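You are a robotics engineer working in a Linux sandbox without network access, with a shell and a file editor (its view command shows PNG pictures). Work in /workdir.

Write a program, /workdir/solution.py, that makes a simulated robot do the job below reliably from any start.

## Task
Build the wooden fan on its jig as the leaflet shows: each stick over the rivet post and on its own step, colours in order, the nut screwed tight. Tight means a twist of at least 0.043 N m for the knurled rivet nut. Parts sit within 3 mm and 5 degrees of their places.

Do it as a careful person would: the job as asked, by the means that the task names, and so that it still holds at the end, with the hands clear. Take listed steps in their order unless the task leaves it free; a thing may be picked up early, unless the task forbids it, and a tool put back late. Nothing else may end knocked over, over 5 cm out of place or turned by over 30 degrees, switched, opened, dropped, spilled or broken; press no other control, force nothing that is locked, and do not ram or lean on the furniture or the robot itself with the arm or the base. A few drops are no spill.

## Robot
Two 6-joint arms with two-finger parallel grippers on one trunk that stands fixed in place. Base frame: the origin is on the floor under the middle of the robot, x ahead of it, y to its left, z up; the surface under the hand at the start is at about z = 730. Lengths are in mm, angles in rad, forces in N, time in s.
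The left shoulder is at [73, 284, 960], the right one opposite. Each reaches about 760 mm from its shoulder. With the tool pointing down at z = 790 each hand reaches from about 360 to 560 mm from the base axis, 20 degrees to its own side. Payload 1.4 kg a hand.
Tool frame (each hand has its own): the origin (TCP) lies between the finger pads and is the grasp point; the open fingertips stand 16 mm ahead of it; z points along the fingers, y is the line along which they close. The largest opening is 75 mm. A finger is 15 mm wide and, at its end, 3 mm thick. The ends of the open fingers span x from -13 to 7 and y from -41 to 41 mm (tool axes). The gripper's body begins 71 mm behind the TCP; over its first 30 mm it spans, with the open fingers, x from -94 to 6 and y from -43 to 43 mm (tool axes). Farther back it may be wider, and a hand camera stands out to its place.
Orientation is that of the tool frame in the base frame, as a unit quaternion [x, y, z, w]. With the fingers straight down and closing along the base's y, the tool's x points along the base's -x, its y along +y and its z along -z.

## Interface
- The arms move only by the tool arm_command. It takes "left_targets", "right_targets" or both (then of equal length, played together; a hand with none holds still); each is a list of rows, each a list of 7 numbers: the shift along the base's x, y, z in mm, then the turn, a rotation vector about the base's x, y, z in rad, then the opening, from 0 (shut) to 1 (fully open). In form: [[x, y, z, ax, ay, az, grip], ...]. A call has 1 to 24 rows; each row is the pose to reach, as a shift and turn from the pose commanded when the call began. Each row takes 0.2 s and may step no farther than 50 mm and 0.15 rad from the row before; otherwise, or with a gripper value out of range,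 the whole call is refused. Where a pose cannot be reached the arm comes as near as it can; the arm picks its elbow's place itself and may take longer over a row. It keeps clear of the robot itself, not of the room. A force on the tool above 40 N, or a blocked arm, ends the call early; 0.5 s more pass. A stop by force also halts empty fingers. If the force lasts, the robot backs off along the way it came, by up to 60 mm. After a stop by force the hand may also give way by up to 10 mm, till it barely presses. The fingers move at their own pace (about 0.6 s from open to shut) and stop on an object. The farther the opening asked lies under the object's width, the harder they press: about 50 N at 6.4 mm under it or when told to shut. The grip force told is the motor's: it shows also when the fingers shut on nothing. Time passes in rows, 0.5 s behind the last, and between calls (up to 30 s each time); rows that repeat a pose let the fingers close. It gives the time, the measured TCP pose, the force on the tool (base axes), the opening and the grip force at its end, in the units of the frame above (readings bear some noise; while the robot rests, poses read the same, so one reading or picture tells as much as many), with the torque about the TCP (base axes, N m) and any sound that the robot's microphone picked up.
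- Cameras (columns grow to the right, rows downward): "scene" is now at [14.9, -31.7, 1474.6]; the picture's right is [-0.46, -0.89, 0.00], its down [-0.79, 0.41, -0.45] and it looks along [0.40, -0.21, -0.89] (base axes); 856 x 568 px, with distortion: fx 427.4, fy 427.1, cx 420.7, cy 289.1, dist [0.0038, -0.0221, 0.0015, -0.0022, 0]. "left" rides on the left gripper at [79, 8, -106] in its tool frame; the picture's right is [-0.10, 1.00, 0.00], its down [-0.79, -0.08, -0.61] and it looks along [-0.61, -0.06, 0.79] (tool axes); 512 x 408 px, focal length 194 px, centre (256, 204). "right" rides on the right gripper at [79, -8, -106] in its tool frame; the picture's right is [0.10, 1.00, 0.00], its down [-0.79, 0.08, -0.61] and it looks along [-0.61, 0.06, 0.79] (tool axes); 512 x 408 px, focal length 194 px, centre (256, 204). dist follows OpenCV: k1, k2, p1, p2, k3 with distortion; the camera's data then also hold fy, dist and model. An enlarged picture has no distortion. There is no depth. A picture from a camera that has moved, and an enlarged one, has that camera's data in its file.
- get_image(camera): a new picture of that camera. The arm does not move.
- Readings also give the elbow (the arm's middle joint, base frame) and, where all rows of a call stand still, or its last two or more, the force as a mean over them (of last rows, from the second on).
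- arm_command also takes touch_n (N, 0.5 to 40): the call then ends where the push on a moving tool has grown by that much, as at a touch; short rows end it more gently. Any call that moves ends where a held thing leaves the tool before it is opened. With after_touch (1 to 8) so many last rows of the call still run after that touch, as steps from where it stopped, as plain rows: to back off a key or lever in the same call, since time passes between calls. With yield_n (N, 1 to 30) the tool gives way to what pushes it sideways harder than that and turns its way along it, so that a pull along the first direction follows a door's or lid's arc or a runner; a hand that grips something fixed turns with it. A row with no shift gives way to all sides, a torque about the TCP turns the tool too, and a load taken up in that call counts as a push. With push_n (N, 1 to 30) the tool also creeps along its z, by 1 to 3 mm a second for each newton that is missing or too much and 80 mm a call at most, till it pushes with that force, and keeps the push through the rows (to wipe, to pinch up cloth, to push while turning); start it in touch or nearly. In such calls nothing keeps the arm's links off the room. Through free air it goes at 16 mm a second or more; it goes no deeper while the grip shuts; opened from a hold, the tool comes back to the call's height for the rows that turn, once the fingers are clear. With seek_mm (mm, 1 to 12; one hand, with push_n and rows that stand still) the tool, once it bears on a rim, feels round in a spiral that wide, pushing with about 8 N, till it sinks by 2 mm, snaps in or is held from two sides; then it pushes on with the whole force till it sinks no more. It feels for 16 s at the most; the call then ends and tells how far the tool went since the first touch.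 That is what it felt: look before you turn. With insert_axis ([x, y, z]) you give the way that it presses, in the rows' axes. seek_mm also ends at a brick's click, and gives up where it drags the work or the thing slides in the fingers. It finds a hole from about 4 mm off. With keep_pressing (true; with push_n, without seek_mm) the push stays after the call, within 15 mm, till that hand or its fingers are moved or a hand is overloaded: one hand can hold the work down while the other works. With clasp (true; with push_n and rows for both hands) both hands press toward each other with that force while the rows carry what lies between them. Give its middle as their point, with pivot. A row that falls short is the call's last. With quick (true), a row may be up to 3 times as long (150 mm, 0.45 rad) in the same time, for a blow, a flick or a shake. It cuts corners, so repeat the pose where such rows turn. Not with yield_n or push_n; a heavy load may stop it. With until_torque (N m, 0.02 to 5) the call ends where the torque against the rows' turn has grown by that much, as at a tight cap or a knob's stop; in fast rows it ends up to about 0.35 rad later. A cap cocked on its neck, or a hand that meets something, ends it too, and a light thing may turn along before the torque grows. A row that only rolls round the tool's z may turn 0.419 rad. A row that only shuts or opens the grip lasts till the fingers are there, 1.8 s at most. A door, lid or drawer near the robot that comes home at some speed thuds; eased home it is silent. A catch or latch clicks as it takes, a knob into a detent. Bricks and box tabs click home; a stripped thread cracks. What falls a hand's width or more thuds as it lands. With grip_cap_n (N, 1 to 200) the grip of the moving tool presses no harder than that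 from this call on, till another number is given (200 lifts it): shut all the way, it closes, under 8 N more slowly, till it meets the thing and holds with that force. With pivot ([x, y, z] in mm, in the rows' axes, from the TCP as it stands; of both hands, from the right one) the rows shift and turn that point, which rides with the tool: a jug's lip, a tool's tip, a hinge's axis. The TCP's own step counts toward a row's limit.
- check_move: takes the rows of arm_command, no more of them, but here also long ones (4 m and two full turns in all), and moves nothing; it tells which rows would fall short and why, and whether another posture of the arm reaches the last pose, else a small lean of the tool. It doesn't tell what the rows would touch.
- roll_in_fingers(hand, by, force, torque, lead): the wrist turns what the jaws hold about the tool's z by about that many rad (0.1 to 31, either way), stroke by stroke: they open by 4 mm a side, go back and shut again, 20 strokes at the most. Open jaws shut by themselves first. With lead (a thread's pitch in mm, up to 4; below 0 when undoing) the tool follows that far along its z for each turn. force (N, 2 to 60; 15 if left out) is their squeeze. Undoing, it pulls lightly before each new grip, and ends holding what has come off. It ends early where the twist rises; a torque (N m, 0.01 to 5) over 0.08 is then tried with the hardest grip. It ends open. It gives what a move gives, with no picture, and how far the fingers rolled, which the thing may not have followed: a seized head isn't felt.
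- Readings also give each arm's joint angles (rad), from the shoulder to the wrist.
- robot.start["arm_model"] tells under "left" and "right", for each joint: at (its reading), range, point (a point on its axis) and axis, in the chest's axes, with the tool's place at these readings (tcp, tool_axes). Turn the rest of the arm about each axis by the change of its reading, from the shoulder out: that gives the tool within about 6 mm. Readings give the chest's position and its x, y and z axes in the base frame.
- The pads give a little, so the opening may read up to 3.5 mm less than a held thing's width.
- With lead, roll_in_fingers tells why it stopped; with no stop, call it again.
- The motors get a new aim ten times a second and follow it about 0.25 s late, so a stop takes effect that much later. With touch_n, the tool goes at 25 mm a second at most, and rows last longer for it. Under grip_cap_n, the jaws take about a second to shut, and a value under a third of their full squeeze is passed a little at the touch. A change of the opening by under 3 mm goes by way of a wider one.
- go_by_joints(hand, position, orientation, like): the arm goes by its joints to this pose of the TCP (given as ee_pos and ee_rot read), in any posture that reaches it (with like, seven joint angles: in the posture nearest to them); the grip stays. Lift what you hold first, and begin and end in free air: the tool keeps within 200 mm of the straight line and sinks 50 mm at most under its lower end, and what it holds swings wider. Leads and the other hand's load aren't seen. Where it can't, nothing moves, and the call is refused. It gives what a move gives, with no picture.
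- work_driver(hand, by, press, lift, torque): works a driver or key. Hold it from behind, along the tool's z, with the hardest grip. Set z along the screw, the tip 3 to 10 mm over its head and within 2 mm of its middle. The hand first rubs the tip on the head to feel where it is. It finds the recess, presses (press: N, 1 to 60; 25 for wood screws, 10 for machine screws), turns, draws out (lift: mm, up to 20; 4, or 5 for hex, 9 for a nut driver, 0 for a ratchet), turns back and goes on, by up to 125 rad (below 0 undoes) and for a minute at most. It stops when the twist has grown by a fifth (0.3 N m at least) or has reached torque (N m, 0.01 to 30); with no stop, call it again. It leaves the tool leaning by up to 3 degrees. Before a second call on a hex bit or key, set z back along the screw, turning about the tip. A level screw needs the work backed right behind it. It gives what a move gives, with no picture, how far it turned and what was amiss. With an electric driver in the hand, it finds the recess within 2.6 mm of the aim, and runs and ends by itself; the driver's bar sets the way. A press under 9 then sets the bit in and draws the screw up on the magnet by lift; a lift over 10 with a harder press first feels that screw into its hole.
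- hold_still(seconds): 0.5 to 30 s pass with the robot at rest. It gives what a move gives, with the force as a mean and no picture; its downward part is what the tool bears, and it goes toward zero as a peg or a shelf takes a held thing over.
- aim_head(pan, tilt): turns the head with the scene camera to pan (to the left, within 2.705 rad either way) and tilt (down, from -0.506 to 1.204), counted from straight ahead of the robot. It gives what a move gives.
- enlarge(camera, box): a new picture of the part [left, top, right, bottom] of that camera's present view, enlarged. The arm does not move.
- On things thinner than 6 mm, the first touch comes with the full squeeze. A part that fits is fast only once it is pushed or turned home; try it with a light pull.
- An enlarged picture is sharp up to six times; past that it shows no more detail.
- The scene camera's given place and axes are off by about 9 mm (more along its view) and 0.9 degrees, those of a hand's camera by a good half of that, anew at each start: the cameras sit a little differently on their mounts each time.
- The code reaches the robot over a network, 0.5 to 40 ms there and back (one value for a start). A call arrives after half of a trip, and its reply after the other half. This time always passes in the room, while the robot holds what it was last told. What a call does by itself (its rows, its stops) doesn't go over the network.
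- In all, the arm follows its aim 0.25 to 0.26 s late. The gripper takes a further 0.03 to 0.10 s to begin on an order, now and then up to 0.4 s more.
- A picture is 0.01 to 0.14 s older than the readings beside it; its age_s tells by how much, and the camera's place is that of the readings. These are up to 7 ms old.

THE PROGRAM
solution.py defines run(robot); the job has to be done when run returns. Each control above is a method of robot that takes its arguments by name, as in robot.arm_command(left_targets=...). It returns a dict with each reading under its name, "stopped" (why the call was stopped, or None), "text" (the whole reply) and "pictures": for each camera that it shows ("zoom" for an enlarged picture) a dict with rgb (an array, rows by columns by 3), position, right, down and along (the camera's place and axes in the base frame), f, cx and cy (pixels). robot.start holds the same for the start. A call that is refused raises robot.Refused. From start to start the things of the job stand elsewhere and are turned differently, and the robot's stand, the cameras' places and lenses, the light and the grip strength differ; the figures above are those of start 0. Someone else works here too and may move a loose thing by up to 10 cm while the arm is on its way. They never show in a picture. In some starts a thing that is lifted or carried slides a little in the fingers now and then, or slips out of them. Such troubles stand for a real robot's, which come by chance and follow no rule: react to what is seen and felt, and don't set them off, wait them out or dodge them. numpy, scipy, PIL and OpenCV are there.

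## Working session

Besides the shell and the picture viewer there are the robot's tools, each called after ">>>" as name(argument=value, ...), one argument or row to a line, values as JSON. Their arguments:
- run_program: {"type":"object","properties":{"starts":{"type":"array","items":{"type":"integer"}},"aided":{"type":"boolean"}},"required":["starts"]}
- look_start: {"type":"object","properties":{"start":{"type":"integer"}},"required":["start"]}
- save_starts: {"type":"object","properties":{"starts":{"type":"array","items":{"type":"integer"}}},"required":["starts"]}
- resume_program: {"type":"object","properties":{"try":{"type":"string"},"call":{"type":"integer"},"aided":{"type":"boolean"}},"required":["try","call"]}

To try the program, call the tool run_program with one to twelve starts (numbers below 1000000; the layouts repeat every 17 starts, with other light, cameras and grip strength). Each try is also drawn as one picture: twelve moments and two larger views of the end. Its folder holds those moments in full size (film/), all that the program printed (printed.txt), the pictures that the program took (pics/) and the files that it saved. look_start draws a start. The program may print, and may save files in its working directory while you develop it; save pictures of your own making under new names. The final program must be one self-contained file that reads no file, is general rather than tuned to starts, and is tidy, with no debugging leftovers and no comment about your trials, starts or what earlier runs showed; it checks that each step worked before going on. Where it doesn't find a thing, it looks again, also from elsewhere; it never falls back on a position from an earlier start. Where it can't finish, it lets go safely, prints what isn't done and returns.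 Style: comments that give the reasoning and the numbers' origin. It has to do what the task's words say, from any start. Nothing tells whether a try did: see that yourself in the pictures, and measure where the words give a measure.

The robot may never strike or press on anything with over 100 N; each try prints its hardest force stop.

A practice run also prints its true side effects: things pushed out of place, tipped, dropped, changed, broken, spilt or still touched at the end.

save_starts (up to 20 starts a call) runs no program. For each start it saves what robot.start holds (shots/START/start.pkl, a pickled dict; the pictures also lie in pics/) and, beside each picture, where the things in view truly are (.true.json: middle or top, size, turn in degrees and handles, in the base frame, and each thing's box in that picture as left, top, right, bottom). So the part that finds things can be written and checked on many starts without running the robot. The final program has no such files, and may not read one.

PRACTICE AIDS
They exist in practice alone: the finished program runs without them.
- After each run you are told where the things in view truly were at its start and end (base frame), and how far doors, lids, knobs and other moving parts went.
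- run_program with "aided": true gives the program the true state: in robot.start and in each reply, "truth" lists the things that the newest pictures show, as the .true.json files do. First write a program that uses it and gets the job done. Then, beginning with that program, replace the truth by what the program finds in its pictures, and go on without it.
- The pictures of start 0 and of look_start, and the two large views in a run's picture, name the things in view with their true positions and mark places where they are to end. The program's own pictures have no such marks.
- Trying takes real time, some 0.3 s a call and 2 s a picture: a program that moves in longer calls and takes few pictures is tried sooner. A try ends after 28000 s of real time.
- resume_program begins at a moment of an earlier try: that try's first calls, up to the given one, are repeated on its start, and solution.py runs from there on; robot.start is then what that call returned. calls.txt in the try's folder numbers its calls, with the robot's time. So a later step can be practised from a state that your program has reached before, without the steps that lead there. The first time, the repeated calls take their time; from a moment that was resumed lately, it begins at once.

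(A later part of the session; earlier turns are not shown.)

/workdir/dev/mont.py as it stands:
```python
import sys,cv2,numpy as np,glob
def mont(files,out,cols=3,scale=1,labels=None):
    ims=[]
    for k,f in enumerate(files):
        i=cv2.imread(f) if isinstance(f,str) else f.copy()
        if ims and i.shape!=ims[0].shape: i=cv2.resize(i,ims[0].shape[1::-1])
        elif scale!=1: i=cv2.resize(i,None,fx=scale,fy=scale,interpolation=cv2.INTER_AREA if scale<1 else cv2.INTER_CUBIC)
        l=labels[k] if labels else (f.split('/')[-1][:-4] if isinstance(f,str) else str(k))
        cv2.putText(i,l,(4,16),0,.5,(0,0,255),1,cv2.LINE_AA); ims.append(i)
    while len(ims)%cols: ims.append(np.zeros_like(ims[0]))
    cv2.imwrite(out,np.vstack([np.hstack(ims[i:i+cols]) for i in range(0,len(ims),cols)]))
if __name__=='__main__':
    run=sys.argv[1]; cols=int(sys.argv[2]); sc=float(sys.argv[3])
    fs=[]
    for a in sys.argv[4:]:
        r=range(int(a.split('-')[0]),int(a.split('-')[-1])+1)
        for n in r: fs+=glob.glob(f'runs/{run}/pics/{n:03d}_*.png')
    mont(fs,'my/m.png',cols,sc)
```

>>> run_program(
  starts=[170,171,172,173,175,177,178,179,181,182,184,186],
  aided=true,
)

```text
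start 170: the program ran to its end; ended at 488 s after 406 calls; force stops 0; side effects: none; picture: runs/034_start170/film.png
truly, at the start (base frame, mm): fan jig middle [395.0, -225.0, 755.0], turned -90.0 degrees; rivet post middle [223.0, -230.0, 756.0], turned 2.0 degrees; pearl washer middle [255.0, 130.0, 750.0], turned -90.0 degrees; pearl washer middle [272.0, -588.0, 750.0], turned -86.0 degrees; fan guard stick middle [443.0, -520.0, 750.0], turned -86.0 degrees; red fan stick middle [347.0, 74.0, 749.0], turned -90.0 degrees; orange fan stick middle [317.0, -530.0, 749.0], turned -86.0 degrees; yellow fan stick middle [473.0, 74.0, 749.0], turned -90.0 degrees; green fan stick middle [527.0, -514.0, 749.0], turned -86.0 degrees; blue fan stick middle [389.0, 74.0, 749.0], turned -90.0 degrees; blue fan stick middle [359.0, -526.0, 749.0], turned -86.0 degrees; green fan stick middle [515.0, 74.0, 749.0], turned -90.0 degrees; yellow fan stick middle [485.0, -517.0, 749.0], turned -86.0 degrees; orange fan stick middle [305.0, 74.0, 749.0], turned -90.0 degrees; red fan stick middle [401.0, -523.0, 749.0], turned -86.0 degrees; fan guard stick middle [431.0, 74.0, 750.0], turned -90.0 degrees
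truly, at the end (base frame, mm): fan jig middle [395.0, -225.0, 755.0], turned -90.0 degrees; rivet post middle [223.0, -230.0, 756.0], turned 2.0 degrees; pearl washer middle [255.0, 130.0, 750.0], turned -90.0 degrees; fan guard stick middle [443.0, -520.0, 750.0], turned -86.0 degrees; red fan stick middle [532.0, -196.0, 731.0], turned 88.0 degrees; orange fan stick middle [364.0, -450.0, 751.0], turned -78.0 degrees; yellow fan stick middle [473.0, 74.0, 749.0], turned -90.0 degrees; green fan stick middle [527.0, -514.0, 749.0], turned -86.0 degrees; blue fan stick middle [563.0, -281.0, 731.0], turned 67.0 degrees; blue fan stick middle [359.0, -526.0, 749.0], turned -86.0 degrees; green fan stick middle [515.0, 74.0, 749.0], turned -90.0 degrees; yellow fan stick middle [485.0, -517.0, 749.0], turned -86.0 degrees; orange fan stick middle [305.0, 75.0, 749.0], turned -90.0 degrees; red fan stick middle [401.0, -523.0, 749.0], turned -86.0 degrees; fan guard stick middle [222.0, -365.0, 732.0], turned 67.0 degrees; knurled rivet nut middle [206.0, -529.0, 737.0], turned 158.0 degrees
Setback: dev drop.
Setback: dev drop.
Setback: the right arm fell short: out of reach.
Setback: the right arm fell short: out of reach.
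Setback: the right arm fell short: out of reach.
Setback: the right arm fell short: out of reach.
Setback: the right arm fell short: out of reach.
Setback: the right arm fell short: out of reach.
Setback: the right arm fell short: out of reach.
Setback: the right arm fell short: out of reach.
Setback: the right arm fell short: out of reach.
Setback: dev drop.
Setback: dev drop.
Setback: the right arm fell short: stopped in row 9 (right hand): the arm was blocked (arm near the robot's body); the commanded pose is now the measured one.
Setback: it found no way there; nothing moved.
Setback: the right arm fell short: out of reach.
Setback: it found no way there; nothing moved.
Setback: the right arm fell short: out of reach.
Setback: it found no way there; nothing moved.
Setback: the right arm fell short: out of reach.
Setback: it found no way there; nothing moved.
['nut ok 46', 'red ok 87', 'blue ok 110', 'orange ok 46', 'guard ...']
dev stop

start 171: the program ran to its end; ended at 429 s after 490 calls; force stops 0; side effects: none; picture: runs/034_start171/film.png
truly, at the start (base frame, mm): fan jig middle [395.0, -75.0, 755.0], turned -90.0 degrees; rivet post middle [288.0, 415.0, 756.0], turned 174.0 degrees; pearl washer middle [255.0, 280.0, 750.0], turned -90.0 degrees; pearl washer middle [255.0, -416.0, 750.0], turned -99.0 degrees; fan guard stick middle [437.0, -388.0, 750.0], turned -99.0 degrees; red fan stick middle [347.0, 224.0, 749.0], turned -90.0 degrees; orange fan stick middle [313.0, -369.0, 749.0], turned -99.0 degrees; yellow fan stick middle [473.0, 224.0, 749.0], turned -90.0 degrees; green fan stick middle [520.0, -401.0, 749.0], turned -99.0 degrees; blue fan stick middle [389.0, 224.0, 749.0], turned -90.0 degrees; blue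 fan stick middle [354.0, -375.0, 749.0], turned -99.0 degrees; green fan stick middle [515.0, 224.0, 749.0], turned -90.0 degrees; yellow fan stick middle [479.0, -394.0, 749.0], turned -99.0 degrees; orange fan stick middle [305.0, 224.0, 749.0], turned -90.0 degrees; red fan stick middle [396.0, -382.0, 749.0], turned -99.0 degrees; fan guard stick middle [431.0, 224.0, 750.0], turned -90.0 degrees
truly, at the end (base frame, mm): fan jig middle [395.0, -75.0, 755.0], turned -90.0 degrees; rivet post middle [288.0, 415.0, 756.0], turned 174.0 degrees; pearl washer middle [335.0, 117.0, 732.0], turned 0.0 degrees; pearl washer middle [255.0, -416.0, 750.0], turned -99.0 degrees; fan guard stick middle [437.0, -388.0, 750.0], turned -99.0 degrees; red fan stick middle [347.0, 224.0, 749.0], turned -90.0 degrees; orange fan stick middle [313.0, -369.0, 749.0], turned -99.0 degrees; yellow fan stick middle [473.0, 224.0, 749.0], turned -90.0 degrees; green fan stick middle [520.0, -401.0, 749.0], turned -99.0 degrees; blue fan stick middle [245.0, -4.0, 731.0], turned -90.0 degrees; blue fan stick middle [354.0, -375.0, 749.0], turned -99.0 degrees; green fan stick middle [515.0, 224.0, 749.0], turned -90.0 degrees; yellow fan stick middle [470.0, -391.0, 749.0], turned -96.0 degrees; orange fan stick middle [305.0, 224.0, 749.0], turned -90.0 degrees; red fan stick middle [529.0, -179.0, 731.0], turned 91.0 degrees; fan guard stick middle [433.0, 225.0, 750.0], turned -92.0 degrees
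Setback: dev drop.
Setback: dev drop.
Setback: dev drop.
Setback: dev drop.
Setback: dev drop.
Setback: the washer is not where it was.
['nut ok 48', 'blue ok 48', 'red ok 48', 'yellow ok 48', 'washer ...']
dev stop

start 172: the program ran to its end; ended at 456 s after 588 calls; force stops 0; side effects: none; picture: runs/034_start172/film.png
truly, at the start (base frame, mm): fan jig middle [495.0, -25.0, 755.0], turned -90.0 degrees; rivet post middle [550.0, 433.0, 756.0], turned 70.0 degrees; pearl washer middle [355.0, 330.0, 750.0], turned -90.0 degrees; pearl washer middle [351.0, -373.0, 750.0], turned -89.0 degrees; fan guard stick middle [526.0, -316.0, 750.0], turned -89.0 degrees; red fan stick middle [447.0, 274.0, 749.0], turned -90.0 degrees; orange fan stick middle [400.0, -318.0, 749.0], turned -89.0 degrees; yellow fan stick middle [573.0, 274.0, 749.0], turned -90.0 degrees; green fan stick middle [610.0, -314.0, 749.0], turned -89.0 degrees; blue fan stick middle [489.0, 274.0, 749.0], turned -90.0 degrees; blue fan stick middle [442.0, -317.0, 749.0], turned -89.0 degrees; green fan stick middle [615.0, 274.0, 749.0], turned -90.0 degrees; yellow fan stick middle [568.0, -315.0, 749.0], turned -89.0 degrees; orange fan stick middle [405.0, 274.0, 749.0], turned -90.0 degrees; red fan stick middle [484.0, -317.0, 749.0], turned -89.0 degrees; fan guard stick middle [531.0, 274.0, 750.0], turned -90.0 degrees
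truly, at the end (base frame, mm): fan jig middle [495.0, -25.0, 755.0], turned -90.0 degrees; rivet post middle [550.0, 433.0, 756.0], turned 70.0 degrees; pearl washer middle [355.0, 330.0, 750.0], turned -90.0 degrees; pearl washer middle [351.0, -373.0, 750.0], turned -89.0 degrees; fan guard stick middle [526.0, -316.0, 750.0], turned -89.0 degrees; red fan stick middle [447.0, 274.0, 749.0], turned -90.0 degrees; orange fan stick middle [505.0, -67.0, 758.0], turned -3.0 degrees; yellow fan stick middle [573.0, 274.0, 749.0], turned -90.0 degrees; green fan stick middle [610.0, -315.0, 749.0], turned -89.0 degrees; blue fan stick middle [489.0, 274.0, 749.0], turned -90.0 degrees; blue fan stick middle [422.0, -322.0, 749.0], turned -74.0 degrees; green fan stick middle [615.0, 274.0, 749.0], turned -90.0 degrees; yellow fan stick middle [568.0, -315.0, 749.0], turned -89.0 degrees; orange fan stick middle [405.0, 274.0, 749.0], turned -90.0 degrees; red fan stick middle [484.0, -317.0, 749.0], turned -89.0 degrees; fan guard stick middle [531.0, 274.0, 750.0], turned -90.0 degrees
Setback: dev drop.
Setback: the nut is not where it was.
Setback: the nut is not where it was.
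Setback: the nut lies otherwise than it seemed.
Setback: the nut lies otherwise than it seemed.
Setback: the nut lies otherwise than it seemed.
Setback: the nut lies otherwise than it seemed.
Setback: the nut lies otherwise than it seemed.
Setback: the nut lies otherwise than it seemed.
Setback: the nut lies otherwise than it seemed.
Setback: the nut lies otherwise than it seemed.
Setback: the orange is not where it was.
Setback: dev drop.
Setback: not found: orange.
['nut FAIL 178', 'orange ...']
dev stop

start 173: the program ran to its end; ended at 572 s after 407 calls; force stops 0; side effects: none; picture: runs/034_start173/film.png
truly, at the start (base frame, mm): fan jig middle [335.0, 89.0, 755.0], turned -179.0 degrees; rivet post middle [419.0, 545.0, 756.0], turned 45.0 degrees; pearl washer middle [255.0, 430.0, 750.0], turned -90.0 degrees; pearl washer middle [273.0, -261.0, 750.0], turned -84.0 degrees; fan guard stick middle [442.0, -188.0, 750.0], turned -84.0 degrees; red fan stick middle [347.0, 374.0, 749.0], turned -90.0 degrees; orange fan stick middle [317.0, -201.0, 749.0], turned -84.0 degrees; yellow fan stick middle [473.0, 374.0, 749.0], turned -90.0 degrees; green fan stick middle [526.0, -179.0, 749.0], turned -84.0 degrees; blue fan stick middle [389.0, 374.0, 749.0], turned -90.0 degrees; blue fan stick middle [359.0, -197.0, 749.0], turned -84.0 degrees; green fan stick middle [515.0, 374.0, 749.0], turned -90.0 degrees; yellow fan stick middle [484.0, -183.0, 749.0], turned -84.0 degrees; orange fan stick middle [305.0, 374.0, 749.0], turned -90.0 degrees; red fan stick middle [400.0, -192.0, 749.0], turned -84.0 degrees; fan guard stick middle [431.0, 374.0, 750.0], turned -90.0 degrees
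truly, at the end (base frame, mm): fan jig middle [335.0, 89.0, 755.0], turned -179.0 degrees; rivet post middle [419.0, -79.0, 756.0], turned 175.0 degrees; pearl washer middle [255.0, 430.0, 750.0], turned -90.0 degrees; pearl washer middle [273.0, -261.0, 750.0], turned -84.0 degrees; fan guard stick middle [442.0, -188.0, 750.0], turned -84.0 degrees; red fan stick middle [530.0, 162.0, 731.0], turned -80.0 degrees; orange fan stick middle [317.0, -201.0, 749.0], turned -84.0 degrees; yellow fan stick middle [473.0, 374.0, 749.0], turned -90.0 degrees; green fan stick middle [390.0, 240.0, 731.0], turned -1.0 degrees; blue fan stick middle [389.0, 374.0, 749.0], turned -90.0 degrees; blue fan stick middle [354.0, -199.0, 749.0], turned -84.0 degrees; green fan stick middle [513.0, 373.0, 749.0], turned -84.0 degrees; yellow fan stick middle [484.0, -183.0, 749.0], turned -84.0 degrees; orange fan stick middle [305.0, 374.0, 749.0], turned -90.0 degrees; red fan stick middle [400.0, -192.0, 749.0], turned -84.0 degrees; fan guard stick middle [431.0, 374.0, 750.0], turned -90.0 degrees
Setback: dev drop.
Setback: the fingers do not get down to the post.
Setback: the fingers do not get down to the post.
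Setback: the fingers do not get down to the post.
Setback: the fingers do not get down to the post.
Setback: the fingers do not get down to the post.
Setback: the fingers do not get down to the post.
Setback: dev drop.
Setback: dev drop.
Setback: dev drop.
['post FAIL 184', 'green ok 53', 'red ok 41', 'blue ...']
dev stop

start 175: the program ran to its end; ended at 203 s after 404 calls; force stops 0; side effects: fn washer on the floor; picture: runs/034_start175/film.png
truly, at the start (base frame, mm): fan jig middle [520.0, 16.0, 755.0], turned -98.0 degrees; rivet post middle [320.0, 139.0, 756.0], turned 142.0 degrees; pearl washer middle [339.0, 381.0, 750.0], turned -88.0 degrees; pearl washer middle [341.0, -348.0, 750.0], turned -92.0 degrees; fan guard stick middle [519.0, -301.0, 750.0], turned -92.0 degrees; red fan stick middle [432.0, 328.0, 749.0], turned -88.0 degrees; orange fan stick middle [393.0, -296.0, 749.0], turned -92.0 degrees; yellow fan stick middle [558.0, 331.0, 749.0], turned -88.0 degrees; green fan stick middle [603.0, -305.0, 749.0], turned -92.0 degrees; blue fan stick middle [474.0, 329.0, 749.0], turned -88.0 degrees; blue fan stick middle [435.0, -298.0, 749.0], turned -92.0 degrees; green fan stick middle [600.0, 332.0, 749.0], turned -88.0 degrees; yellow fan stick middle [561.0, -303.0, 749.0], turned -92.0 degrees; orange fan stick middle [390.0, 327.0, 749.0], turned -88.0 degrees; red fan stick middle [477.0, -299.0, 749.0], turned -92.0 degrees; fan guard stick middle [516.0, 330.0, 750.0], turned -88.0 degrees
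truly, at the end (base frame, mm): fan jig middle [520.0, 16.0, 755.0], turned -98.0 degrees; rivet post middle [317.0, 68.0, 756.0], turned 91.0 degrees; pearl washer middle [341.0, -348.0, 750.0], turned -92.0 degrees; fan guard stick middle [519.0, -301.0, 750.0], turned -92.0 degrees; red fan stick middle [432.0, 328.0, 749.0], turned -88.0 degrees; orange fan stick middle [393.0, -296.0, 749.0], turned -92.0 degrees; yellow fan stick middle [558.0, 331.0, 749.0], turned -88.0 degrees; green fan stick middle [603.0, -305.0, 749.0], turned -92.0 degrees; blue fan stick middle [474.0, 329.0, 749.0], turned -88.0 degrees; blue fan stick middle [435.0, -298.0, 749.0], turned -92.0 degrees; green fan stick middle [600.0, 332.0, 749.0], turned -88.0 degrees; yellow fan stick middle [561.0, -303.0, 749.0], turned -92.0 degrees; orange fan stick middle [390.0, 327.0, 749.0], turned -88.0 degrees; red fan stick middle [477.0, -299.0, 749.0], turned -92.0 degrees; fan guard stick middle [516.0, 330.0, 750.0], turned -88.0 degrees; knurled rivet nut middle [359.0, -124.0, 737.0], turned -130.0 degrees
Setback: dev drop.
Setback: dev drop.
Setback: not found: washer.
['post ok 43', 'washer ...']
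dev stop

start 177: the program ran to its end; ended at 494 s after 593 calls; force stops 0; side effects: none; picture: runs/034_start177/film.png
truly, at the start (base frame, mm): fan jig middle [495.0, -25.0, 755.0], turned -90.0 degrees; rivet post middle [307.0, 129.0, 756.0], turned 171.0 degrees; pearl washer middle [359.0, 338.0, 750.0], turned -92.0 degrees; pearl washer middle [343.0, -406.0, 750.0], turned -95.0 degrees; fan guard stick middle [523.0, -368.0, 750.0], turned -95.0 degrees; red fan stick middle [448.0, 280.0, 749.0], turned -92.0 degrees; orange fan stick middle [397.0, -356.0, 749.0], turned -95.0 degrees; yellow fan stick middle [574.0, 275.0, 749.0], turned -92.0 degrees; green fan stick middle [607.0, -375.0, 749.0], turned -95.0 degrees; blue fan stick middle [490.0, 278.0, 749.0], turned -92.0 degrees; blue fan stick middle [439.0, -360.0, 749.0], turned -95.0 degrees; green fan stick middle [616.0, 273.0, 749.0], turned -92.0 degrees; yellow fan stick middle [565.0, -371.0, 749.0], turned -95.0 degrees; orange fan stick middle [407.0, 281.0, 749.0], turned -92.0 degrees; red fan stick middle [481.0, -364.0, 749.0], turned -95.0 degrees; fan guard stick middle [532.0, 276.0, 750.0], turned -92.0 degrees
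truly, at the end (base frame, mm): fan jig middle [495.0, -25.0, 755.0], turned -90.0 degrees; rivet post middle [299.0, 323.0, 736.0], turned -9.0 degrees; pearl washer middle [359.0, 338.0, 750.0], turned -92.0 degrees; pearl washer middle [343.0, -406.0, 750.0], turned -95.0 degrees; fan guard stick middle [523.0, -368.0, 750.0], turned -95.0 degrees; red fan stick middle [449.0, 279.0, 749.0], turned -92.0 degrees; orange fan stick middle [397.0, -356.0, 749.0], turned -95.0 degrees; yellow fan stick middle [575.0, 275.0, 749.0], turned -92.0 degrees; green fan stick middle [584.0, -139.0, 753.0], turned -16.0 degrees; blue fan stick middle [491.0, 278.0, 749.0], turned -92.0 degrees; blue fan stick middle [326.0, -66.0, 731.0], turned 71.0 degrees; green fan stick middle [617.0, 273.0, 749.0], turned -92.0 degrees; yellow fan stick middle [565.0, -371.0, 749.0], turned -95.0 degrees; orange fan stick middle [422.0, 278.0, 749.0], turned -91.0 degrees; red fan stick middle [481.0, -364.0, 749.0], turned -95.0 degrees; fan guard stick middle [533.0, 276.0, 750.0], turned -92.0 degrees
Setback: dev drop.
Setback: the right arm fell short: out of reach.
Setback: the fingers do not get down to the post.
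Setback: the fingers do not get down to the post.
Setback: the fingers do not get down to the post.
Setback: the fingers do not get down to the post.
Setback: dev drop.
Setback: dev drop.
Setback: not found: green.
['post FAIL 182', 'blue ok 42', 'green ...']
dev stop

start 178: the program ran to its end; ended at 489 s after 417 calls; force stops 0; side effects: none; picture: runs/034_start178/film.png
truly, at the start (base frame, mm): fan jig middle [395.0, -125.0, 755.0], turned -90.0 degrees; rivet post middle [552.0, -36.0, 756.0], turned 1.0 degrees; pearl washer middle [244.0, 241.0, 750.0], turned -92.0 degrees; pearl washer middle [255.0, -480.0, 750.0], turned -90.0 degrees; fan guard stick middle [431.0, -426.0, 750.0], turned -90.0 degrees; red fan stick middle [335.0, 183.0, 749.0], turned -92.0 degrees; orange fan stick middle [305.0, -426.0, 749.0], turned -90.0 degrees; yellow fan stick middle [460.0, 179.0, 749.0], turned -92.0 degrees; green fan stick middle [515.0, -426.0, 749.0], turned -90.0 degrees; blue fan stick middle [377.0, 181.0, 749.0], turned -92.0 degrees; blue fan stick middle [347.0, -426.0, 749.0], turned -90.0 degrees; green fan stick middle [502.0, 177.0, 749.0], turned -92.0 degrees; yellow fan stick middle [473.0, -426.0, 749.0], turned -90.0 degrees; orange fan stick middle [293.0, 184.0, 749.0], turned -92.0 degrees; red fan stick middle [389.0, -426.0, 749.0], turned -90.0 degrees; fan guard stick middle [418.0, 180.0, 750.0], turned -92.0 degrees
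truly, at the end (base frame, mm): fan jig middle [395.0, -125.0, 755.0], turned -90.0 degrees; rivet post middle [552.0, -36.0, 756.0], turned 1.0 degrees; pearl washer middle [255.0, -480.0, 750.0], turned -90.0 degrees; fan guard stick middle [431.0, -426.0, 750.0], turned -90.0 degrees; red fan stick middle [335.0, 183.0, 749.0], turned -92.0 degrees; orange fan stick middle [305.0, -426.0, 749.0], turned -90.0 degrees; yellow fan stick middle [470.0, 67.0, 741.0], turned -15.0 degrees; green fan stick middle [515.0, -426.0, 749.0], turned -90.0 degrees; blue fan stick middle [377.0, 181.0, 749.0], turned -92.0 degrees; blue fan stick middle [542.0, -204.0, 731.0], turned 89.0 degrees; green fan stick middle [498.0, 112.0, 748.0], turned -79.0 degrees; yellow fan stick middle [473.0, -426.0, 749.0], turned -90.0 degrees; orange fan stick middle [396.0, -10.0, 751.0], turned 21.0 degrees; red fan stick middle [582.0, -207.0, 731.0], turned -91.0 degrees; fan guard stick middle [413.0, 182.0, 750.0], turned -94.0 degrees; knurled rivet nut middle [259.0, -97.0, 737.0], turned -125.0 degrees
Setback: the nut is not where it was.
Setback: dev drop.
Setback: dev drop.
Setback: dev drop.
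Setback: dev drop.
Setback: dev drop.
Setback: dev drop.
Setback: dev drop.
['nut ok 67', 'green ok 60', 'blue ok 45', 'red ok 47', 'yellow ok 45', 'orange ok 55', 'guard ...']
dev stop

start 179: the program ran to its end; ended at 290 s after 415 calls; force stops 0; side effects: none; picture: runs/034_start179/film.png
truly, at the start (base frame, mm): fan jig middle [495.0, -25.0, 755.0], turned -90.0 degrees; rivet post middle [487.0, 392.0, 756.0], turned 155.0 degrees; pearl washer middle [355.0, 330.0, 750.0], turned -90.0 degrees; pearl washer middle [339.0, -396.0, 750.0], turned -89.0 degrees; fan guard stick middle [514.0, -339.0, 750.0], turned -89.0 degrees; red fan stick middle [447.0, 274.0, 749.0], turned -90.0 degrees; orange fan stick middle [388.0, -341.0, 749.0], turned -89.0 degrees; yellow fan stick middle [573.0, 274.0, 749.0], turned -90.0 degrees; green fan stick middle [598.0, -338.0, 749.0], turned -89.0 degrees; blue fan stick middle [489.0, 274.0, 749.0], turned -90.0 degrees; blue fan stick middle [430.0, -340.0, 749.0], turned -89.0 degrees; green fan stick middle [615.0, 274.0, 749.0], turned -90.0 degrees; yellow fan stick middle [556.0, -339.0, 749.0], turned -89.0 degrees; orange fan stick middle [405.0, 274.0, 749.0], turned -90.0 degrees; red fan stick middle [472.0, -340.0, 749.0], turned -89.0 degrees; fan guard stick middle [531.0, 274.0, 750.0], turned -90.0 degrees
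truly, at the end (base frame, mm): fan jig middle [495.0, -25.0, 755.0], turned -90.0 degrees; rivet post middle [507.0, 248.0, 746.0], turned -65.0 degrees; pearl washer middle [355.0, 330.0, 750.0], turned -90.0 degrees; fan guard stick middle [514.0, -339.0, 750.0], turned -89.0 degrees; red fan stick middle [445.0, 274.0, 749.0], turned -92.0 degrees; orange fan stick middle [388.0, -341.0, 749.0], turned -89.0 degrees; yellow fan stick middle [573.0, 274.0, 749.0], turned -90.0 degrees; green fan stick middle [598.0, -338.0, 749.0], turned -89.0 degrees; blue fan stick middle [315.0, 3.0, 731.0], turned 80.0 degrees; blue fan stick middle [430.0, -340.0, 749.0], turned -89.0 degrees; green fan stick middle [615.0, 274.0, 749.0], turned -90.0 degrees; yellow fan stick middle [556.0, -339.0, 749.0], turned -89.0 degrees; orange fan stick middle [405.0, 274.0, 749.0], turned -90.0 degrees; red fan stick middle [472.0, -340.0, 749.0], turned -89.0 degrees; fan guard stick middle [538.0, 275.0, 750.0], turned -86.0 degrees; knurled rivet nut middle [654.0, -269.0, 737.0], turned 174.0 degrees
Setback: dev drop.
Setback: not found: post.
Setback: dev drop.
['post FAIL 298', 'blue ok 50', 'green ...']
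dev stop

start 181: the program ran to its end; ended at 344 s after 538 calls; force stops 0; side effects: none; picture: runs/034_start181/film.png
truly, at the start (base frame, mm): fan jig middle [348.0, -218.0, 755.0], turned -96.0 degrees; rivet post middle [208.0, 122.0, 756.0], turned 85.0 degrees; pearl washer middle [255.0, 130.0, 750.0], turned -90.0 degrees; pearl washer middle [231.0, -611.0, 750.0], turned -91.0 degrees; fan guard stick middle [408.0, -560.0, 750.0], turned -91.0 degrees; red fan stick middle [347.0, 74.0, 749.0], turned -90.0 degrees; orange fan stick middle [282.0, -558.0, 749.0], turned -91.0 degrees; yellow fan stick middle [473.0, 74.0, 749.0], turned -90.0 degrees; green fan stick middle [492.0, -561.0, 749.0], turned -91.0 degrees; blue fan stick middle [389.0, 74.0, 749.0], turned -90.0 degrees; blue fan stick middle [324.0, -559.0, 749.0], turned -91.0 degrees; green fan stick middle [515.0, 74.0, 749.0], turned -90.0 degrees; yellow fan stick middle [450.0, -561.0, 749.0], turned -91.0 degrees; orange fan stick middle [305.0, 74.0, 749.0], turned -90.0 degrees; red fan stick middle [366.0, -559.0, 749.0], turned -91.0 degrees; fan guard stick middle [431.0, 74.0, 750.0], turned -90.0 degrees
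truly, at the end (base frame, mm): fan jig middle [348.0, -218.0, 755.0], turned -96.0 degrees; rivet post middle [208.0, 122.0, 756.0], turned 85.0 degrees; pearl washer middle [255.0, 130.0, 750.0], turned -90.0 degrees; pearl washer middle [231.0, -611.0, 750.0], turned -91.0 degrees; fan guard stick middle [408.0, -560.0, 750.0], turned -91.0 degrees; red fan stick middle [347.0, 74.0, 749.0], turned -90.0 degrees; orange fan stick middle [453.0, -420.0, 731.0], turned -2.0 degrees; yellow fan stick middle [473.0, 74.0, 749.0], turned -90.0 degrees; green fan stick middle [416.0, -284.0, 758.0], turned -47.0 degrees; blue fan stick middle [389.0, 74.0, 749.0], turned -90.0 degrees; blue fan stick middle [324.0, -559.0, 749.0], turned -91.0 degrees; green fan stick middle [515.0, 74.0, 749.0], turned -90.0 degrees; yellow fan stick middle [450.0, -561.0, 749.0], turned -91.0 degrees; orange fan stick middle [305.0, 74.0, 749.0], turned -90.0 degrees; red fan stick middle [366.0, -559.0, 749.0], turned -91.0 degrees; fan guard stick middle [431.0, 74.0, 750.0], turned -90.0 degrees
Setback: dev drop.
Setback: dev drop.
Setback: dev drop.
Setback: not found: green.
['nut ok 58', 'orange ok 43', 'green ...']
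dev stop

start 182: the program ran to its end; ended at 223 s after 411 calls; force stops 0; side effects: none; picture: runs/034_start182/film.png
truly, at the start (base frame, mm): fan jig middle [445.0, -125.0, 755.0], turned -90.0 degrees; rivet post middle [237.0, 197.0, 756.0], turned -128.0 degrees; pearl washer middle [305.0, 230.0, 750.0], turned -90.0 degrees; pearl washer middle [318.0, -502.0, 750.0], turned -83.0 degrees; fan guard stick middle [486.0, -428.0, 750.0], turned -83.0 degrees; red fan stick middle [397.0, 174.0, 749.0], turned -90.0 degrees; orange fan stick middle [361.0, -442.0, 749.0], turned -83.0 degrees; yellow fan stick middle [523.0, 174.0, 749.0], turned -90.0 degrees; green fan stick middle [570.0, -418.0, 749.0], turned -83.0 degrees; blue fan stick middle [439.0, 174.0, 749.0], turned -90.0 degrees; blue fan stick middle [403.0, -437.0, 749.0], turned -83.0 degrees; green fan stick middle [565.0, 174.0, 749.0], turned -90.0 degrees; yellow fan stick middle [528.0, -423.0, 749.0], turned -83.0 degrees; orange fan stick middle [355.0, 174.0, 749.0], turned -90.0 degrees; red fan stick middle [445.0, -432.0, 749.0], turned -83.0 degrees; fan guard stick middle [481.0, 174.0, 750.0], turned -90.0 degrees
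truly, at the end (base frame, mm): fan jig middle [445.0, -125.0, 755.0], turned -90.0 degrees; rivet post middle [402.0, 33.0, 747.0], turned 30.0 degrees; pearl washer middle [305.0, 230.0, 750.0], turned -90.0 degrees; pearl washer middle [318.0, -502.0, 750.0], turned -83.0 degrees; fan guard stick middle [486.0, -428.0, 750.0], turned -83.0 degrees; red fan stick middle [397.0, 174.0, 749.0], turned -90.0 degrees; orange fan stick middle [361.0, -442.0, 749.0], turned -83.0 degrees; yellow fan stick middle [523.0, 174.0, 749.0], turned -90.0 degrees; green fan stick middle [570.0, -418.0, 749.0], turned -83.0 degrees; blue fan stick middle [439.0, 174.0, 749.0], turned -90.0 degrees; blue fan stick middle [403.0, -437.0, 749.0], turned -83.0 degrees; green fan stick middle [565.0, 174.0, 749.0], turned -90.0 degrees; yellow fan stick middle [528.0, -423.0, 749.0], turned -83.0 degrees; orange fan stick middle [355.0, 174.0, 749.0], turned -90.0 degrees; red fan stick middle [445.0, -432.0, 749.0], turned -83.0 degrees; fan guard stick middle [481.0, 174.0, 750.0], turned -90.0 degrees
Setback: dev drop.
['post ...']
dev stop

start 184: the program ran to its end; ended at 434 s after 413 calls; force stops 0; side effects: none; picture: runs/034_start184/film.png
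truly, at the start (base frame, mm): fan jig middle [445.0, -75.0, 755.0], turned -90.0 degrees; rivet post middle [369.0, 354.0, 756.0], turned -153.0 degrees; pearl washer middle [305.0, 280.0, 750.0], turned -90.0 degrees; pearl washer middle [306.0, -458.0, 750.0], turned -98.0 degrees; fan guard stick middle [488.0, -429.0, 750.0], turned -98.0 degrees; red fan stick middle [397.0, 224.0, 749.0], turned -90.0 degrees; orange fan stick middle [363.0, -411.0, 749.0], turned -98.0 degrees; yellow fan stick middle [523.0, 224.0, 749.0], turned -90.0 degrees; green fan stick middle [571.0, -442.0, 749.0], turned -98.0 degrees; blue fan stick middle [439.0, 224.0, 749.0], turned -90.0 degrees; blue fan stick middle [405.0, -417.0, 749.0], turned -98.0 degrees; green fan stick middle [565.0, 224.0, 749.0], turned -90.0 degrees; yellow fan stick middle [529.0, -435.0, 749.0], turned -98.0 degrees; orange fan stick middle [355.0, 224.0, 749.0], turned -90.0 degrees; red fan stick middle [446.0, -423.0, 749.0], turned -98.0 degrees; fan guard stick middle [481.0, 224.0, 750.0], turned -90.0 degrees
truly, at the end (base frame, mm): fan jig middle [445.0, -75.0, 755.0], turned -90.0 degrees; rivet post middle [369.0, 354.0, 756.0], turned -153.0 degrees; pearl washer middle [313.0, 71.0, 732.0], turned -26.0 degrees; pearl washer middle [306.0, -458.0, 750.0], turned -98.0 degrees; fan guard stick middle [488.0, -429.0, 750.0], turned -98.0 degrees; red fan stick middle [397.0, 224.0, 749.0], turned -90.0 degrees; orange fan stick middle [363.0, -411.0, 749.0], turned -98.0 degrees; yellow fan stick middle [277.0, 24.0, 731.0], turned -78.0 degrees; green fan stick middle [571.0, -442.0, 749.0], turned -98.0 degrees; blue fan stick middle [264.0, 236.0, 731.0], turned -87.0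 degrees; blue fan stick middle [405.0, -417.0, 749.0], turned -98.0 degrees; green fan stick middle [565.0, 224.0, 749.0], turned -90.0 degrees; yellow fan stick middle [529.0, -435.0, 749.0], turned -98.0 degrees; orange fan stick middle [446.0, 41.0, 751.0], turned 24.0 degrees; red fan stick middle [446.0, -423.0, 749.0], turned -98.0 degrees; fan guard stick middle [481.0, 224.0, 750.0], turned -90.0 degrees
Setback: the nut lies otherwise than it seemed.
Setback: the nut lies otherwise than it seemed.
Setback: dev drop.
Setback: the nut is not where it was.
Setback: dev drop.
Setback: dev drop.
Setback: dev drop.
Setback: dev drop.
['nut ok 103', 'yellow ok 47', 'blue ok 45', 'washer ok 53', 'orange ...']
dev stop

start 186: the program ran to its end; ended at 246 s after 437 calls; force stops 0; side effects: none; picture: runs/034_start186/film.png
truly, at the start (base frame, mm): fan jig middle [396.0, -77.0, 755.0], turned -78.0 degrees; rivet post middle [246.0, 250.0, 756.0], turned -9.0 degrees; pearl washer middle [305.0, 280.0, 750.0], turned -90.0 degrees; pearl washer middle [305.0, -430.0, 750.0], turned -90.0 degrees; fan guard stick middle [481.0, -376.0, 750.0], turned -90.0 degrees; red fan stick middle [397.0, 224.0, 749.0], turned -90.0 degrees; orange fan stick middle [355.0, -376.0, 749.0], turned -90.0 degrees; yellow fan stick middle [523.0, 224.0, 749.0], turned -90.0 degrees; green fan stick middle [565.0, -376.0, 749.0], turned -90.0 degrees; blue fan stick middle [439.0, 224.0, 749.0], turned -90.0 degrees; blue fan stick middle [397.0, -376.0, 749.0], turned -90.0 degrees; green fan stick middle [565.0, 224.0, 749.0], turned -90.0 degrees; yellow fan stick middle [523.0, -376.0, 749.0], turned -90.0 degrees; orange fan stick middle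 [355.0, 224.0, 749.0], turned -90.0 degrees; red fan stick middle [439.0, -376.0, 749.0], turned -90.0 degrees; fan guard stick middle [481.0, 224.0, 750.0], turned -90.0 degrees
truly, at the end (base frame, mm): fan jig middle [396.0, -77.0, 755.0], turned -78.0 degrees; rivet post middle [246.0, 250.0, 756.0], turned -9.0 degrees; pearl washer middle [305.0, 280.0, 750.0], turned -90.0 degrees; pearl washer middle [305.0, -430.0, 750.0], turned -90.0 degrees; fan guard stick middle [481.0, -376.0, 750.0], turned -90.0 degrees; red fan stick middle [397.0, 224.0, 749.0], turned -90.0 degrees; orange fan stick middle [312.0, -379.0, 741.0], turned -79.0 degrees; yellow fan stick middle [523.0, 224.0, 749.0], turned -90.0 degrees; green fan stick middle [565.0, -376.0, 749.0], turned -90.0 degrees; blue fan stick middle [439.0, 224.0, 749.0], turned -90.0 degrees; blue fan stick middle [404.0, -376.0, 749.0], turned -93.0 degrees; green fan stick middle [565.0, 224.0, 749.0], turned -90.0 degrees; yellow fan stick middle [523.0, -376.0, 749.0], turned -90.0 degrees; orange fan stick middle [355.0, 224.0, 749.0], turned -90.0 degrees; red fan stick middle [429.0, -264.0, 764.0], turned -67.0 degrees; fan guard stick middle [481.0, 224.0, 750.0], turned -90.0 degrees
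Setback: dev drop.
Setback: the jig is not where it was.
Setback: dev drop.
Setback: the red is not where it was.
['nut ok 69', 'red ...']
dev stop
```

```bash
cd /workdir; cat dev/lg.sh; awk '/TEST post/,/RESULT/' runs/034_start173/log.txt | grep -v -E "fit[0-9]+|learn|CALL|CHECKPOINT" | cut -c1-210 | head -60
```

```text
#!/bin/bash
# lg.sh RUN from_call to_call [extra grep -v pattern]
awk -v a=$2 -v b=$3 '{ if (match($0,/ c[0-9]+\]/)) { c=substr($0,RSTART+2,RLENGTH-3)+0 } if (c>=a && c<=b) print }' /workdir/runs/$1/log.txt | grep -v -e learn -e CHECKPOINT -e "${4:-zzzz}" | sed -e 's/ dq \[.*//' -e 's/ [0-9.]*s$//' -e 's/  */ /g' -e 's/^\[ *[0-9.]* /[/' | cut -c1-170
[  48.2 c108] TEST post
[  48.2 c108] PLAN 16 4.2 post [414.94 543.8  732.3 ] left [ 12.56  12.56 -89.36] [-0. -0. -8.] 90 True
[  48.2 c108] pick left post 
[  57.8 c111]   settle miss(read) [-0.39  0.32  0.01 -0.14 -0.04  0.25] dq [ 2.16  0.5  -1.85  2.15 -2.78  1.93] [ 5.  22.  10.  -9.5 11.   9. ]
[  59.0 c113]   fingers 0 -> 4.3 55.1
[  59.9 c114] arrive left 
[  62.4 c116] FORCED DROP at [415.41 541.62 847.13]
[  62.4 c116] TROUBLE dev drop
[  62.4 c116] withdraw
[  63.5 c117]   fingers 0 -> 0.0 40.1
[  64.6 c118]   fingers 8.0 -> 7.9 0.1
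[  66.3 c120] look_round 
[  70.1 c122]   truth [('rivet pos', [385.0, 515.0, 736.0], -134.0, 97)]
[  70.1 c134] SEARCHED left [377.69 427.42 930.53] missing [] [('washer', [278, -261, 748], 2), ('nut', [182, -206, 742], -7), ('washer', [256, 431, 747], -12), ('post*', [389, 519, 731], -134)]
[  70.1 c134] PLAN 16 17.8 post [388.74 519.24 730.6 ] left [ 25.05  -0.   178.25] [537.61 198.14 730.  ] -120 False
[  70.1 c134] pick left post 
[  84.2 c137]   settle miss(read) [-0.7  -0.5  -0.94 -0.36  0.09 -0.08] dq [ 1.98  2.97 -1.02  2.67 -5.07 -1.94] [ 4.99 22.   10.01 -9.51 11.01  8.99]
[  86.0 c139]   sink miss(read) [-0.27 -0.53  3.77  0.1   0.08 -0.12] F [-0.3, -1.2, 6.3]
[  87.1 c140]   fingers 0 -> 4.0 55.1
[  88.0 c141] lay_down left 
[  96.5 c143]   settle miss(read) [-0.17 -1.34  0.11 -0.1   0.03 -0.3 ] dq [-2.17  0.32 -1.13  0.07 -2.05 -3.07] [  4.33  21.84  10.57 -10.17  11.88   8.41]
[  98.4 c144]   sink miss(read) [-1.11 -0.74  1.02 -0.11  0.02 -0.2 ] F [0.3, 0.1, 2.3]
[  98.4 c144] let_go left 
[  99.5 c145]   fingers 13.8 -> 14.0 0.0
[ 101.5 c146] PLAN 16 21.3 post [537.61 198.14 730.  ] left [ 0. 32.  0.] [228.81  67.91   8.94] 29 True
[ 101.5 c146] pick left post 
[ 114.9 c150]   settle miss(read) [-0.85 -0.79 10.62 -0.11  0.51 -0.21] dq [ -0.84 -26.5    0.58  30.7   -6.22  -3.4 ] [  4.92  21.76 -10.78 -10.12  12.29   9.23]
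[ 118.3 c152]   settle miss(read) [-0.47 -1.15 12.46  0.19  0.73 -0.06] dq [ -1.76 -22.81 -14.39  50.19  -3.7    0.82] [  4.92  21.76 -10.78 -10.12  12.28   9.24]
[ 121.7 c154]   settle miss(read) [-0.61 -0.7  12.75 -0.01  0.6  -0.04] dq [ -0.59 -27.7   -6.57  43.05  -5.47  -0.18] [  4.92  21.76 -10.78 -10.12  12.29   9.24]
[ 125.1 c156]   settle miss(read) [-1.9  -0.32 13.94  0.06  1.   -0.15] dq [ -0.66 -32.74  -3.39  50.39  -8.1   -2.45] [  4.93  21.77 -10.77 -10.11  12.28   9.24]
[ 125.1 c157] TROUBLE the fingers do not get down to the post
[ 125.1 c157] withdraw
[ 126.1 c158]   fingers 33.2 -> 33.5 1.2
[ 130.2 c160] PLAN 16 27.3 post [536.04 198.31 729.3 ] left [ 0. 32.  0.] [228.99  67.66   8.92] 29 True
[ 130.2 c160] pick left post 
[ 137.3 c163]   settle miss(read) [-3.13  0.13 14.39  0.36  1.45 -0.33] dq [ -1.34 -34.13  -2.89  59.13  -7.75  -5.24] [  4.93  21.77 -10.75 -10.1   12.25   9.24]
[ 140.7 c165]   settle miss(read) [-1.87 -1.07 16.63  0.37  0.75 -0.08] dq [ -3.84 -35.86  -6.42  58.43  -1.35   2.92] [  4.93  21.77 -10.75 -10.09  12.24   9.24]
[ 144.1 c167]   settle miss(read) [-1.34 -0.91 17.25  0.34  0.84 -0.08] dq [ -2.61 -36.14  -9.62  62.14  -2.57   1.58] [  4.93  21.77 -10.74 -10.09  12.24   9.24]
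[ 147.6 c169]   settle miss(read) [-1.85 -1.06 17.35  0.16  0.88 -0.35] dq [ -2.72 -41.92   0.27  54.11  -5.55  -3.89] [  4.93  21.77 -10.75 -10.09  12.24   9.24]
[ 147.6 c170] TROUBLE the fingers do not get down to the post
[ 147.6 c170] withdraw
[ 148.8 c171]   fingers 32.5 -> 32.8 1.0
[ 152.6 c173] PLAN 16 31.9 post [534.77 196.99 729.06] left [  0.   0. 180.] [561.74 224.87 730.  ] 100 False
[ 152.6 c173] pick left post 
[ 166.6 c177]   settle miss(read) [ 0.96 -0.41  2.    0.07 -0.08  0.02] dq [-1.   -0.57 -7.77  7.24  1.47  1.3 ] [  4.89  21.78  10.79 -10.13  12.28   9.18]
[ 168.4 c179]   sink miss(read) [ 0.68  0.59  2.94 -0.05 -0.12 -0.08] F [1.8, -0.5, 5.6]
[ 169.5 c180]   fingers 0 -> 4.3 54.7
[ 170.8 c181] lay_down left 
[ 182.2 c184]   settle miss(read) [-0.34 -0.28  0.72 -0.07 -0.18 -0.21] dq [-0.63 -8.69 14.2  -8.81 -0.5  -3.09] [  5.14  21.97  12.17 -11.45  11.55   8.85]
[ 184.1 c185]   sink miss(read) [-0.57  0.02  1.73 -0.07 -0.18 -0.14] F [-1.5, -0.1, 2.9]
[ 184.1 c185] let_go left 
[ 185.2 c186]   fingers 13.8 -> 14.0 0.1
[ 187.4 c187] PLAN 16 12.1 post [561.74 224.87 730.  ] left [ 0. 32.  0.] [229.11  67.98   8.91] 29 True
[ 187.4 c187] pick left post 
[ 202.6 c192]   make_up [2.07 0.21 7.57] -> [2.47 0.31 6.96]
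[ 202.6 c192]   settle miss(read) [ 2.47  0.31  6.96 -0.05 -0.32  0.3 ] dq [  0.25 -13.66  -2.34   7.47  -1.63   5.78] [  4.98  38.23  -9.55 -19.68  13.76   6.6 ]
[ 207.1 c195]   make_up [0.51 0.17 8.29] -> [1.11 0.56 7.49]
[ 207.1 c195]   settle miss(read) [ 1.11  0.56  7.49 -0.15  0.46  0.63] dq [  1.09 -13.42  -5.42  21.03  -1.22  11.69] [  4.39  38.51  -7.08 -30.57  14.5    4.91]
[ 211.6 c198]   make_up [0.98 0.19 8.78] -> [1.67 0.39 7.86]
[ 211.6 c198]   settle miss(read) [ 1.67  0.39  7.86 -0.17  0.02  0.47] dq [  0.96 -15.54  -1.58  13.45  -2.91   8.44] [  4.44  39.62  -7.3  -30.53  14.81   4.7 ]
```

```bash
cd /workdir; ls runs/034_start173/film | head -20; python3 dev/v.py 034_start173 3 0.7 c148 c151 c153 c190 c193 c196; awk '/TEST post/,/RESULT/' runs/034_start173/log.txt | grep -v -E "learn|CALL|CHECKPOINT" | cut -c1-210 | sed -n '/c192/,$p' | grep -v make_up | head -40
```

```text
00_0s.png
01_26s.png
02_54s.png
03_86s.png
04_115s.png
05_148s.png
06_195s.png
07_243s.png
08_303s.png
09_378s.png
10_476s.png
11_572s.png
[ 202.6 c192]   settle miss(read) [ 2.47  0.31  6.96 -0.05 -0.32  0.3 ] dq [  0.25 -13.66  -2.34   7.47  -1.63   5.78] [  4.98  38.23  -9.55 -19.68  13.76   6.6 ]
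[ 202.6 c193]   fit206 other q=0.97 n=222 r=7 [-1.01  1.04 -0.38 -0.53  0.48 -0.32] 0.04s
[ 207.1 c195]   settle miss(read) [ 1.11  0.56  7.49 -0.15  0.46  0.63] dq [  1.09 -13.42  -5.42  21.03  -1.22  11.69] [  4.39  38.51  -7.08 -30.57  14.5    4.91]
[ 207.1 c196]   fit207 other q=0.93 n=222 r=6 [-0.24  0.03 -0.19 -0.2   0.44 -0.17] 0.04s
[ 211.6 c198]   settle miss(read) [ 1.67  0.39  7.86 -0.17  0.02  0.47] dq [  0.96 -15.54  -1.58  13.45  -2.91   8.44] [  4.44  39.62  -7.3  -30.53  14.81   4.7 ]
[ 211.6 c199]   fit208 other q=0.97 n=222 r=5 [ 0.33  0.09 -0.03 -0.2   0.32 -0.09] 0.04s
[ 216.2 c201]   settle miss(read) [ 1.36  0.02  8.34 -0.08  0.1   0.45] dq [ -0.11 -17.62  -0.26  14.92  -1.23   9.34] [  5.91  42.49 -11.95 -25.27  13.17  -0.7 ]
[ 216.2 c202]   fit209 other q=0.95 n=222 r=5 [-0.37 -0.06  0.1  -0.07  0.07  0.1 ] 0.04s
[ 216.2 c202] TROUBLE the fingers do not get down to the post
[ 216.2 c202] withdraw
[ 218.2 c203]   fingers 33.2 -> 33.1 0.0
[ 222.3 c205] PLAN 16 21.7 post [564.65 225.44 729.29] left [ 0. 32.  0.] [229.07  68.88   8.9 ] 29 True
[ 222.3 c205] pick left post 
[ 226.6 c207]   fit210 other q=0.95 n=222 r=13 [ 0.5  -0.34 -0.22 -0.06  0.23  0.09] 0.11s
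[ 231.2 c209]   settle miss(read) [ 3.48  0.4   7.77  0.14 -0.26  0.33] dq [ -0.73 -12.27 -10.56  13.87   1.7    7.58] [  5.93  39.36  -4.22 -22.78  10.58   7.21]
[ 231.2 c210]   fit211 other q=0.96 n=222 r=6 [-1.4   0.53 -0.53  0.03 -0.07 -0.09] 0.04s
[ 235.8 c212]   settle miss(read) [ 1.51 -0.31  8.19 -0.11  0.25  0.42] dq [ -0.82 -14.58  -5.92  20.03  -1.32   9.58] [  6.3   40.11  -6.27 -30.51  13.01   4.33]
[ 235.8 c213]   fit212 other q=0.93 n=222 r=5 [ 0.37 -0.12  0.01 -0.1   0.18 -0.08] 0.05s
[ 239.2 c214]   settle miss(read) [ 2.01 -0.12  9.17 -0.17  0.02  0.34] dq [ -0.19 -15.93  -6.52  19.55  -2.98   7.18] [  5.22  23.02 -10.56 -10.47  11.95   9.32]
[ 239.2 c215]   fit213 other q=0.97 n=222 r=5 [-0.13 -0.18  0.26 -0.07  0.02 -0.04] 0.05s
[ 243.8 c217]   settle miss(read) [ 1.48  0.22  8.32 -0.1   0.2   0.4 ] dq [  0.27 -14.81  -5.96  20.33  -1.24   7.92] [  5.73  40.03  -6.5  -30.47  13.19   0.48]
[ 243.8 c218]   fit214 other q=0.91 n=222 r=5 [ 0.09  0.38 -0.16 -0.01  0.08 -0.01] 0.04s
[ 243.8 c218] TROUBLE the fingers do not get down to the post
[ 243.8 c218] withdraw
[ 246.2 c219]   fingers 33.2 -> 33.1 0.1
[ 250.4 c221] PLAN 16 29.4 post [565.31 225.96 729.23] left [ 0. 32.  0.] [229.03  69.03   8.9 ] 29 True
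[ 250.4 c221] pick left post 
[ 255.5 c223]   fit215 other q=0.96 n=222 r=13 [ 0.96 -0.27 -0.32  0.03 -0.04  0.42] 0.12s
[ 259.0 c224]   settle miss(read) [ 0.27 -0.42  9.1   0.11  0.17  0.37] dq [ -1.56 -23.94   7.45  14.08   2.37   9.39] [  5.22  23.   -10.58 -10.49  11.95   9.32]
[ 259.0 c225]   fit216 other q=0.97 n=222 r=6 [-1.39  0.25  0.07  0.08  0.08 -0.2 ] 0.04s
[ 263.5 c227]   settle miss(read) [ 1.28  0.16  8.07 -0.17  0.16  0.5 ] dq [  0.52 -16.32  -1.07  15.51  -2.49   9.66] [  4.73  38.09  -4.86 -30.5   17.08   3.74]
[ 263.5 c228]   fit217 other q=0.91 n=222 r=5 [-0.04  0.03 -0.24 -0.06  0.19 -0.15] 0.05s
[ 266.9 c229]   settle miss(read) [ 0.38 -0.4   9.05 -0.3   0.23  0.4 ] dq [  0.16 -19.67   2.8   17.38  -4.52   8.05] [  5.22  23.02 -10.55 -10.47  11.95   9.32]
[ 266.9 c230]   fit218 other q=0.96 n=222 r=5 [-0.07 -0.26  0.34 -0.15  0.19 -0.13] 0.05s
[ 270.4 c231]   settle miss(read) [ 0.8  -0.11  9.06 -0.18  0.32  0.29] dq [  0.05 -16.    -6.08  24.89  -2.19   5.96] [  5.22  23.07 -10.49 -10.44  11.93   9.33]
[ 270.4 c232]   fit219 other q=0.92 n=222 r=5 [-0.35  0.23  0.24 -0.06  0.18  0.01] 0.03s
[ 270.4 c232] TROUBLE the fingers do not get down to the post
[ 270.4 c232] withdraw
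[ 272.2 c233]   fingers 33.2 -> 33.1 0.0
[ 276.3 c235] PLAN 16 36.5 post [566.06 226.23 729.23] left [ 0. 32.  0.] [229.02  69.15   8.91] 29 True
```

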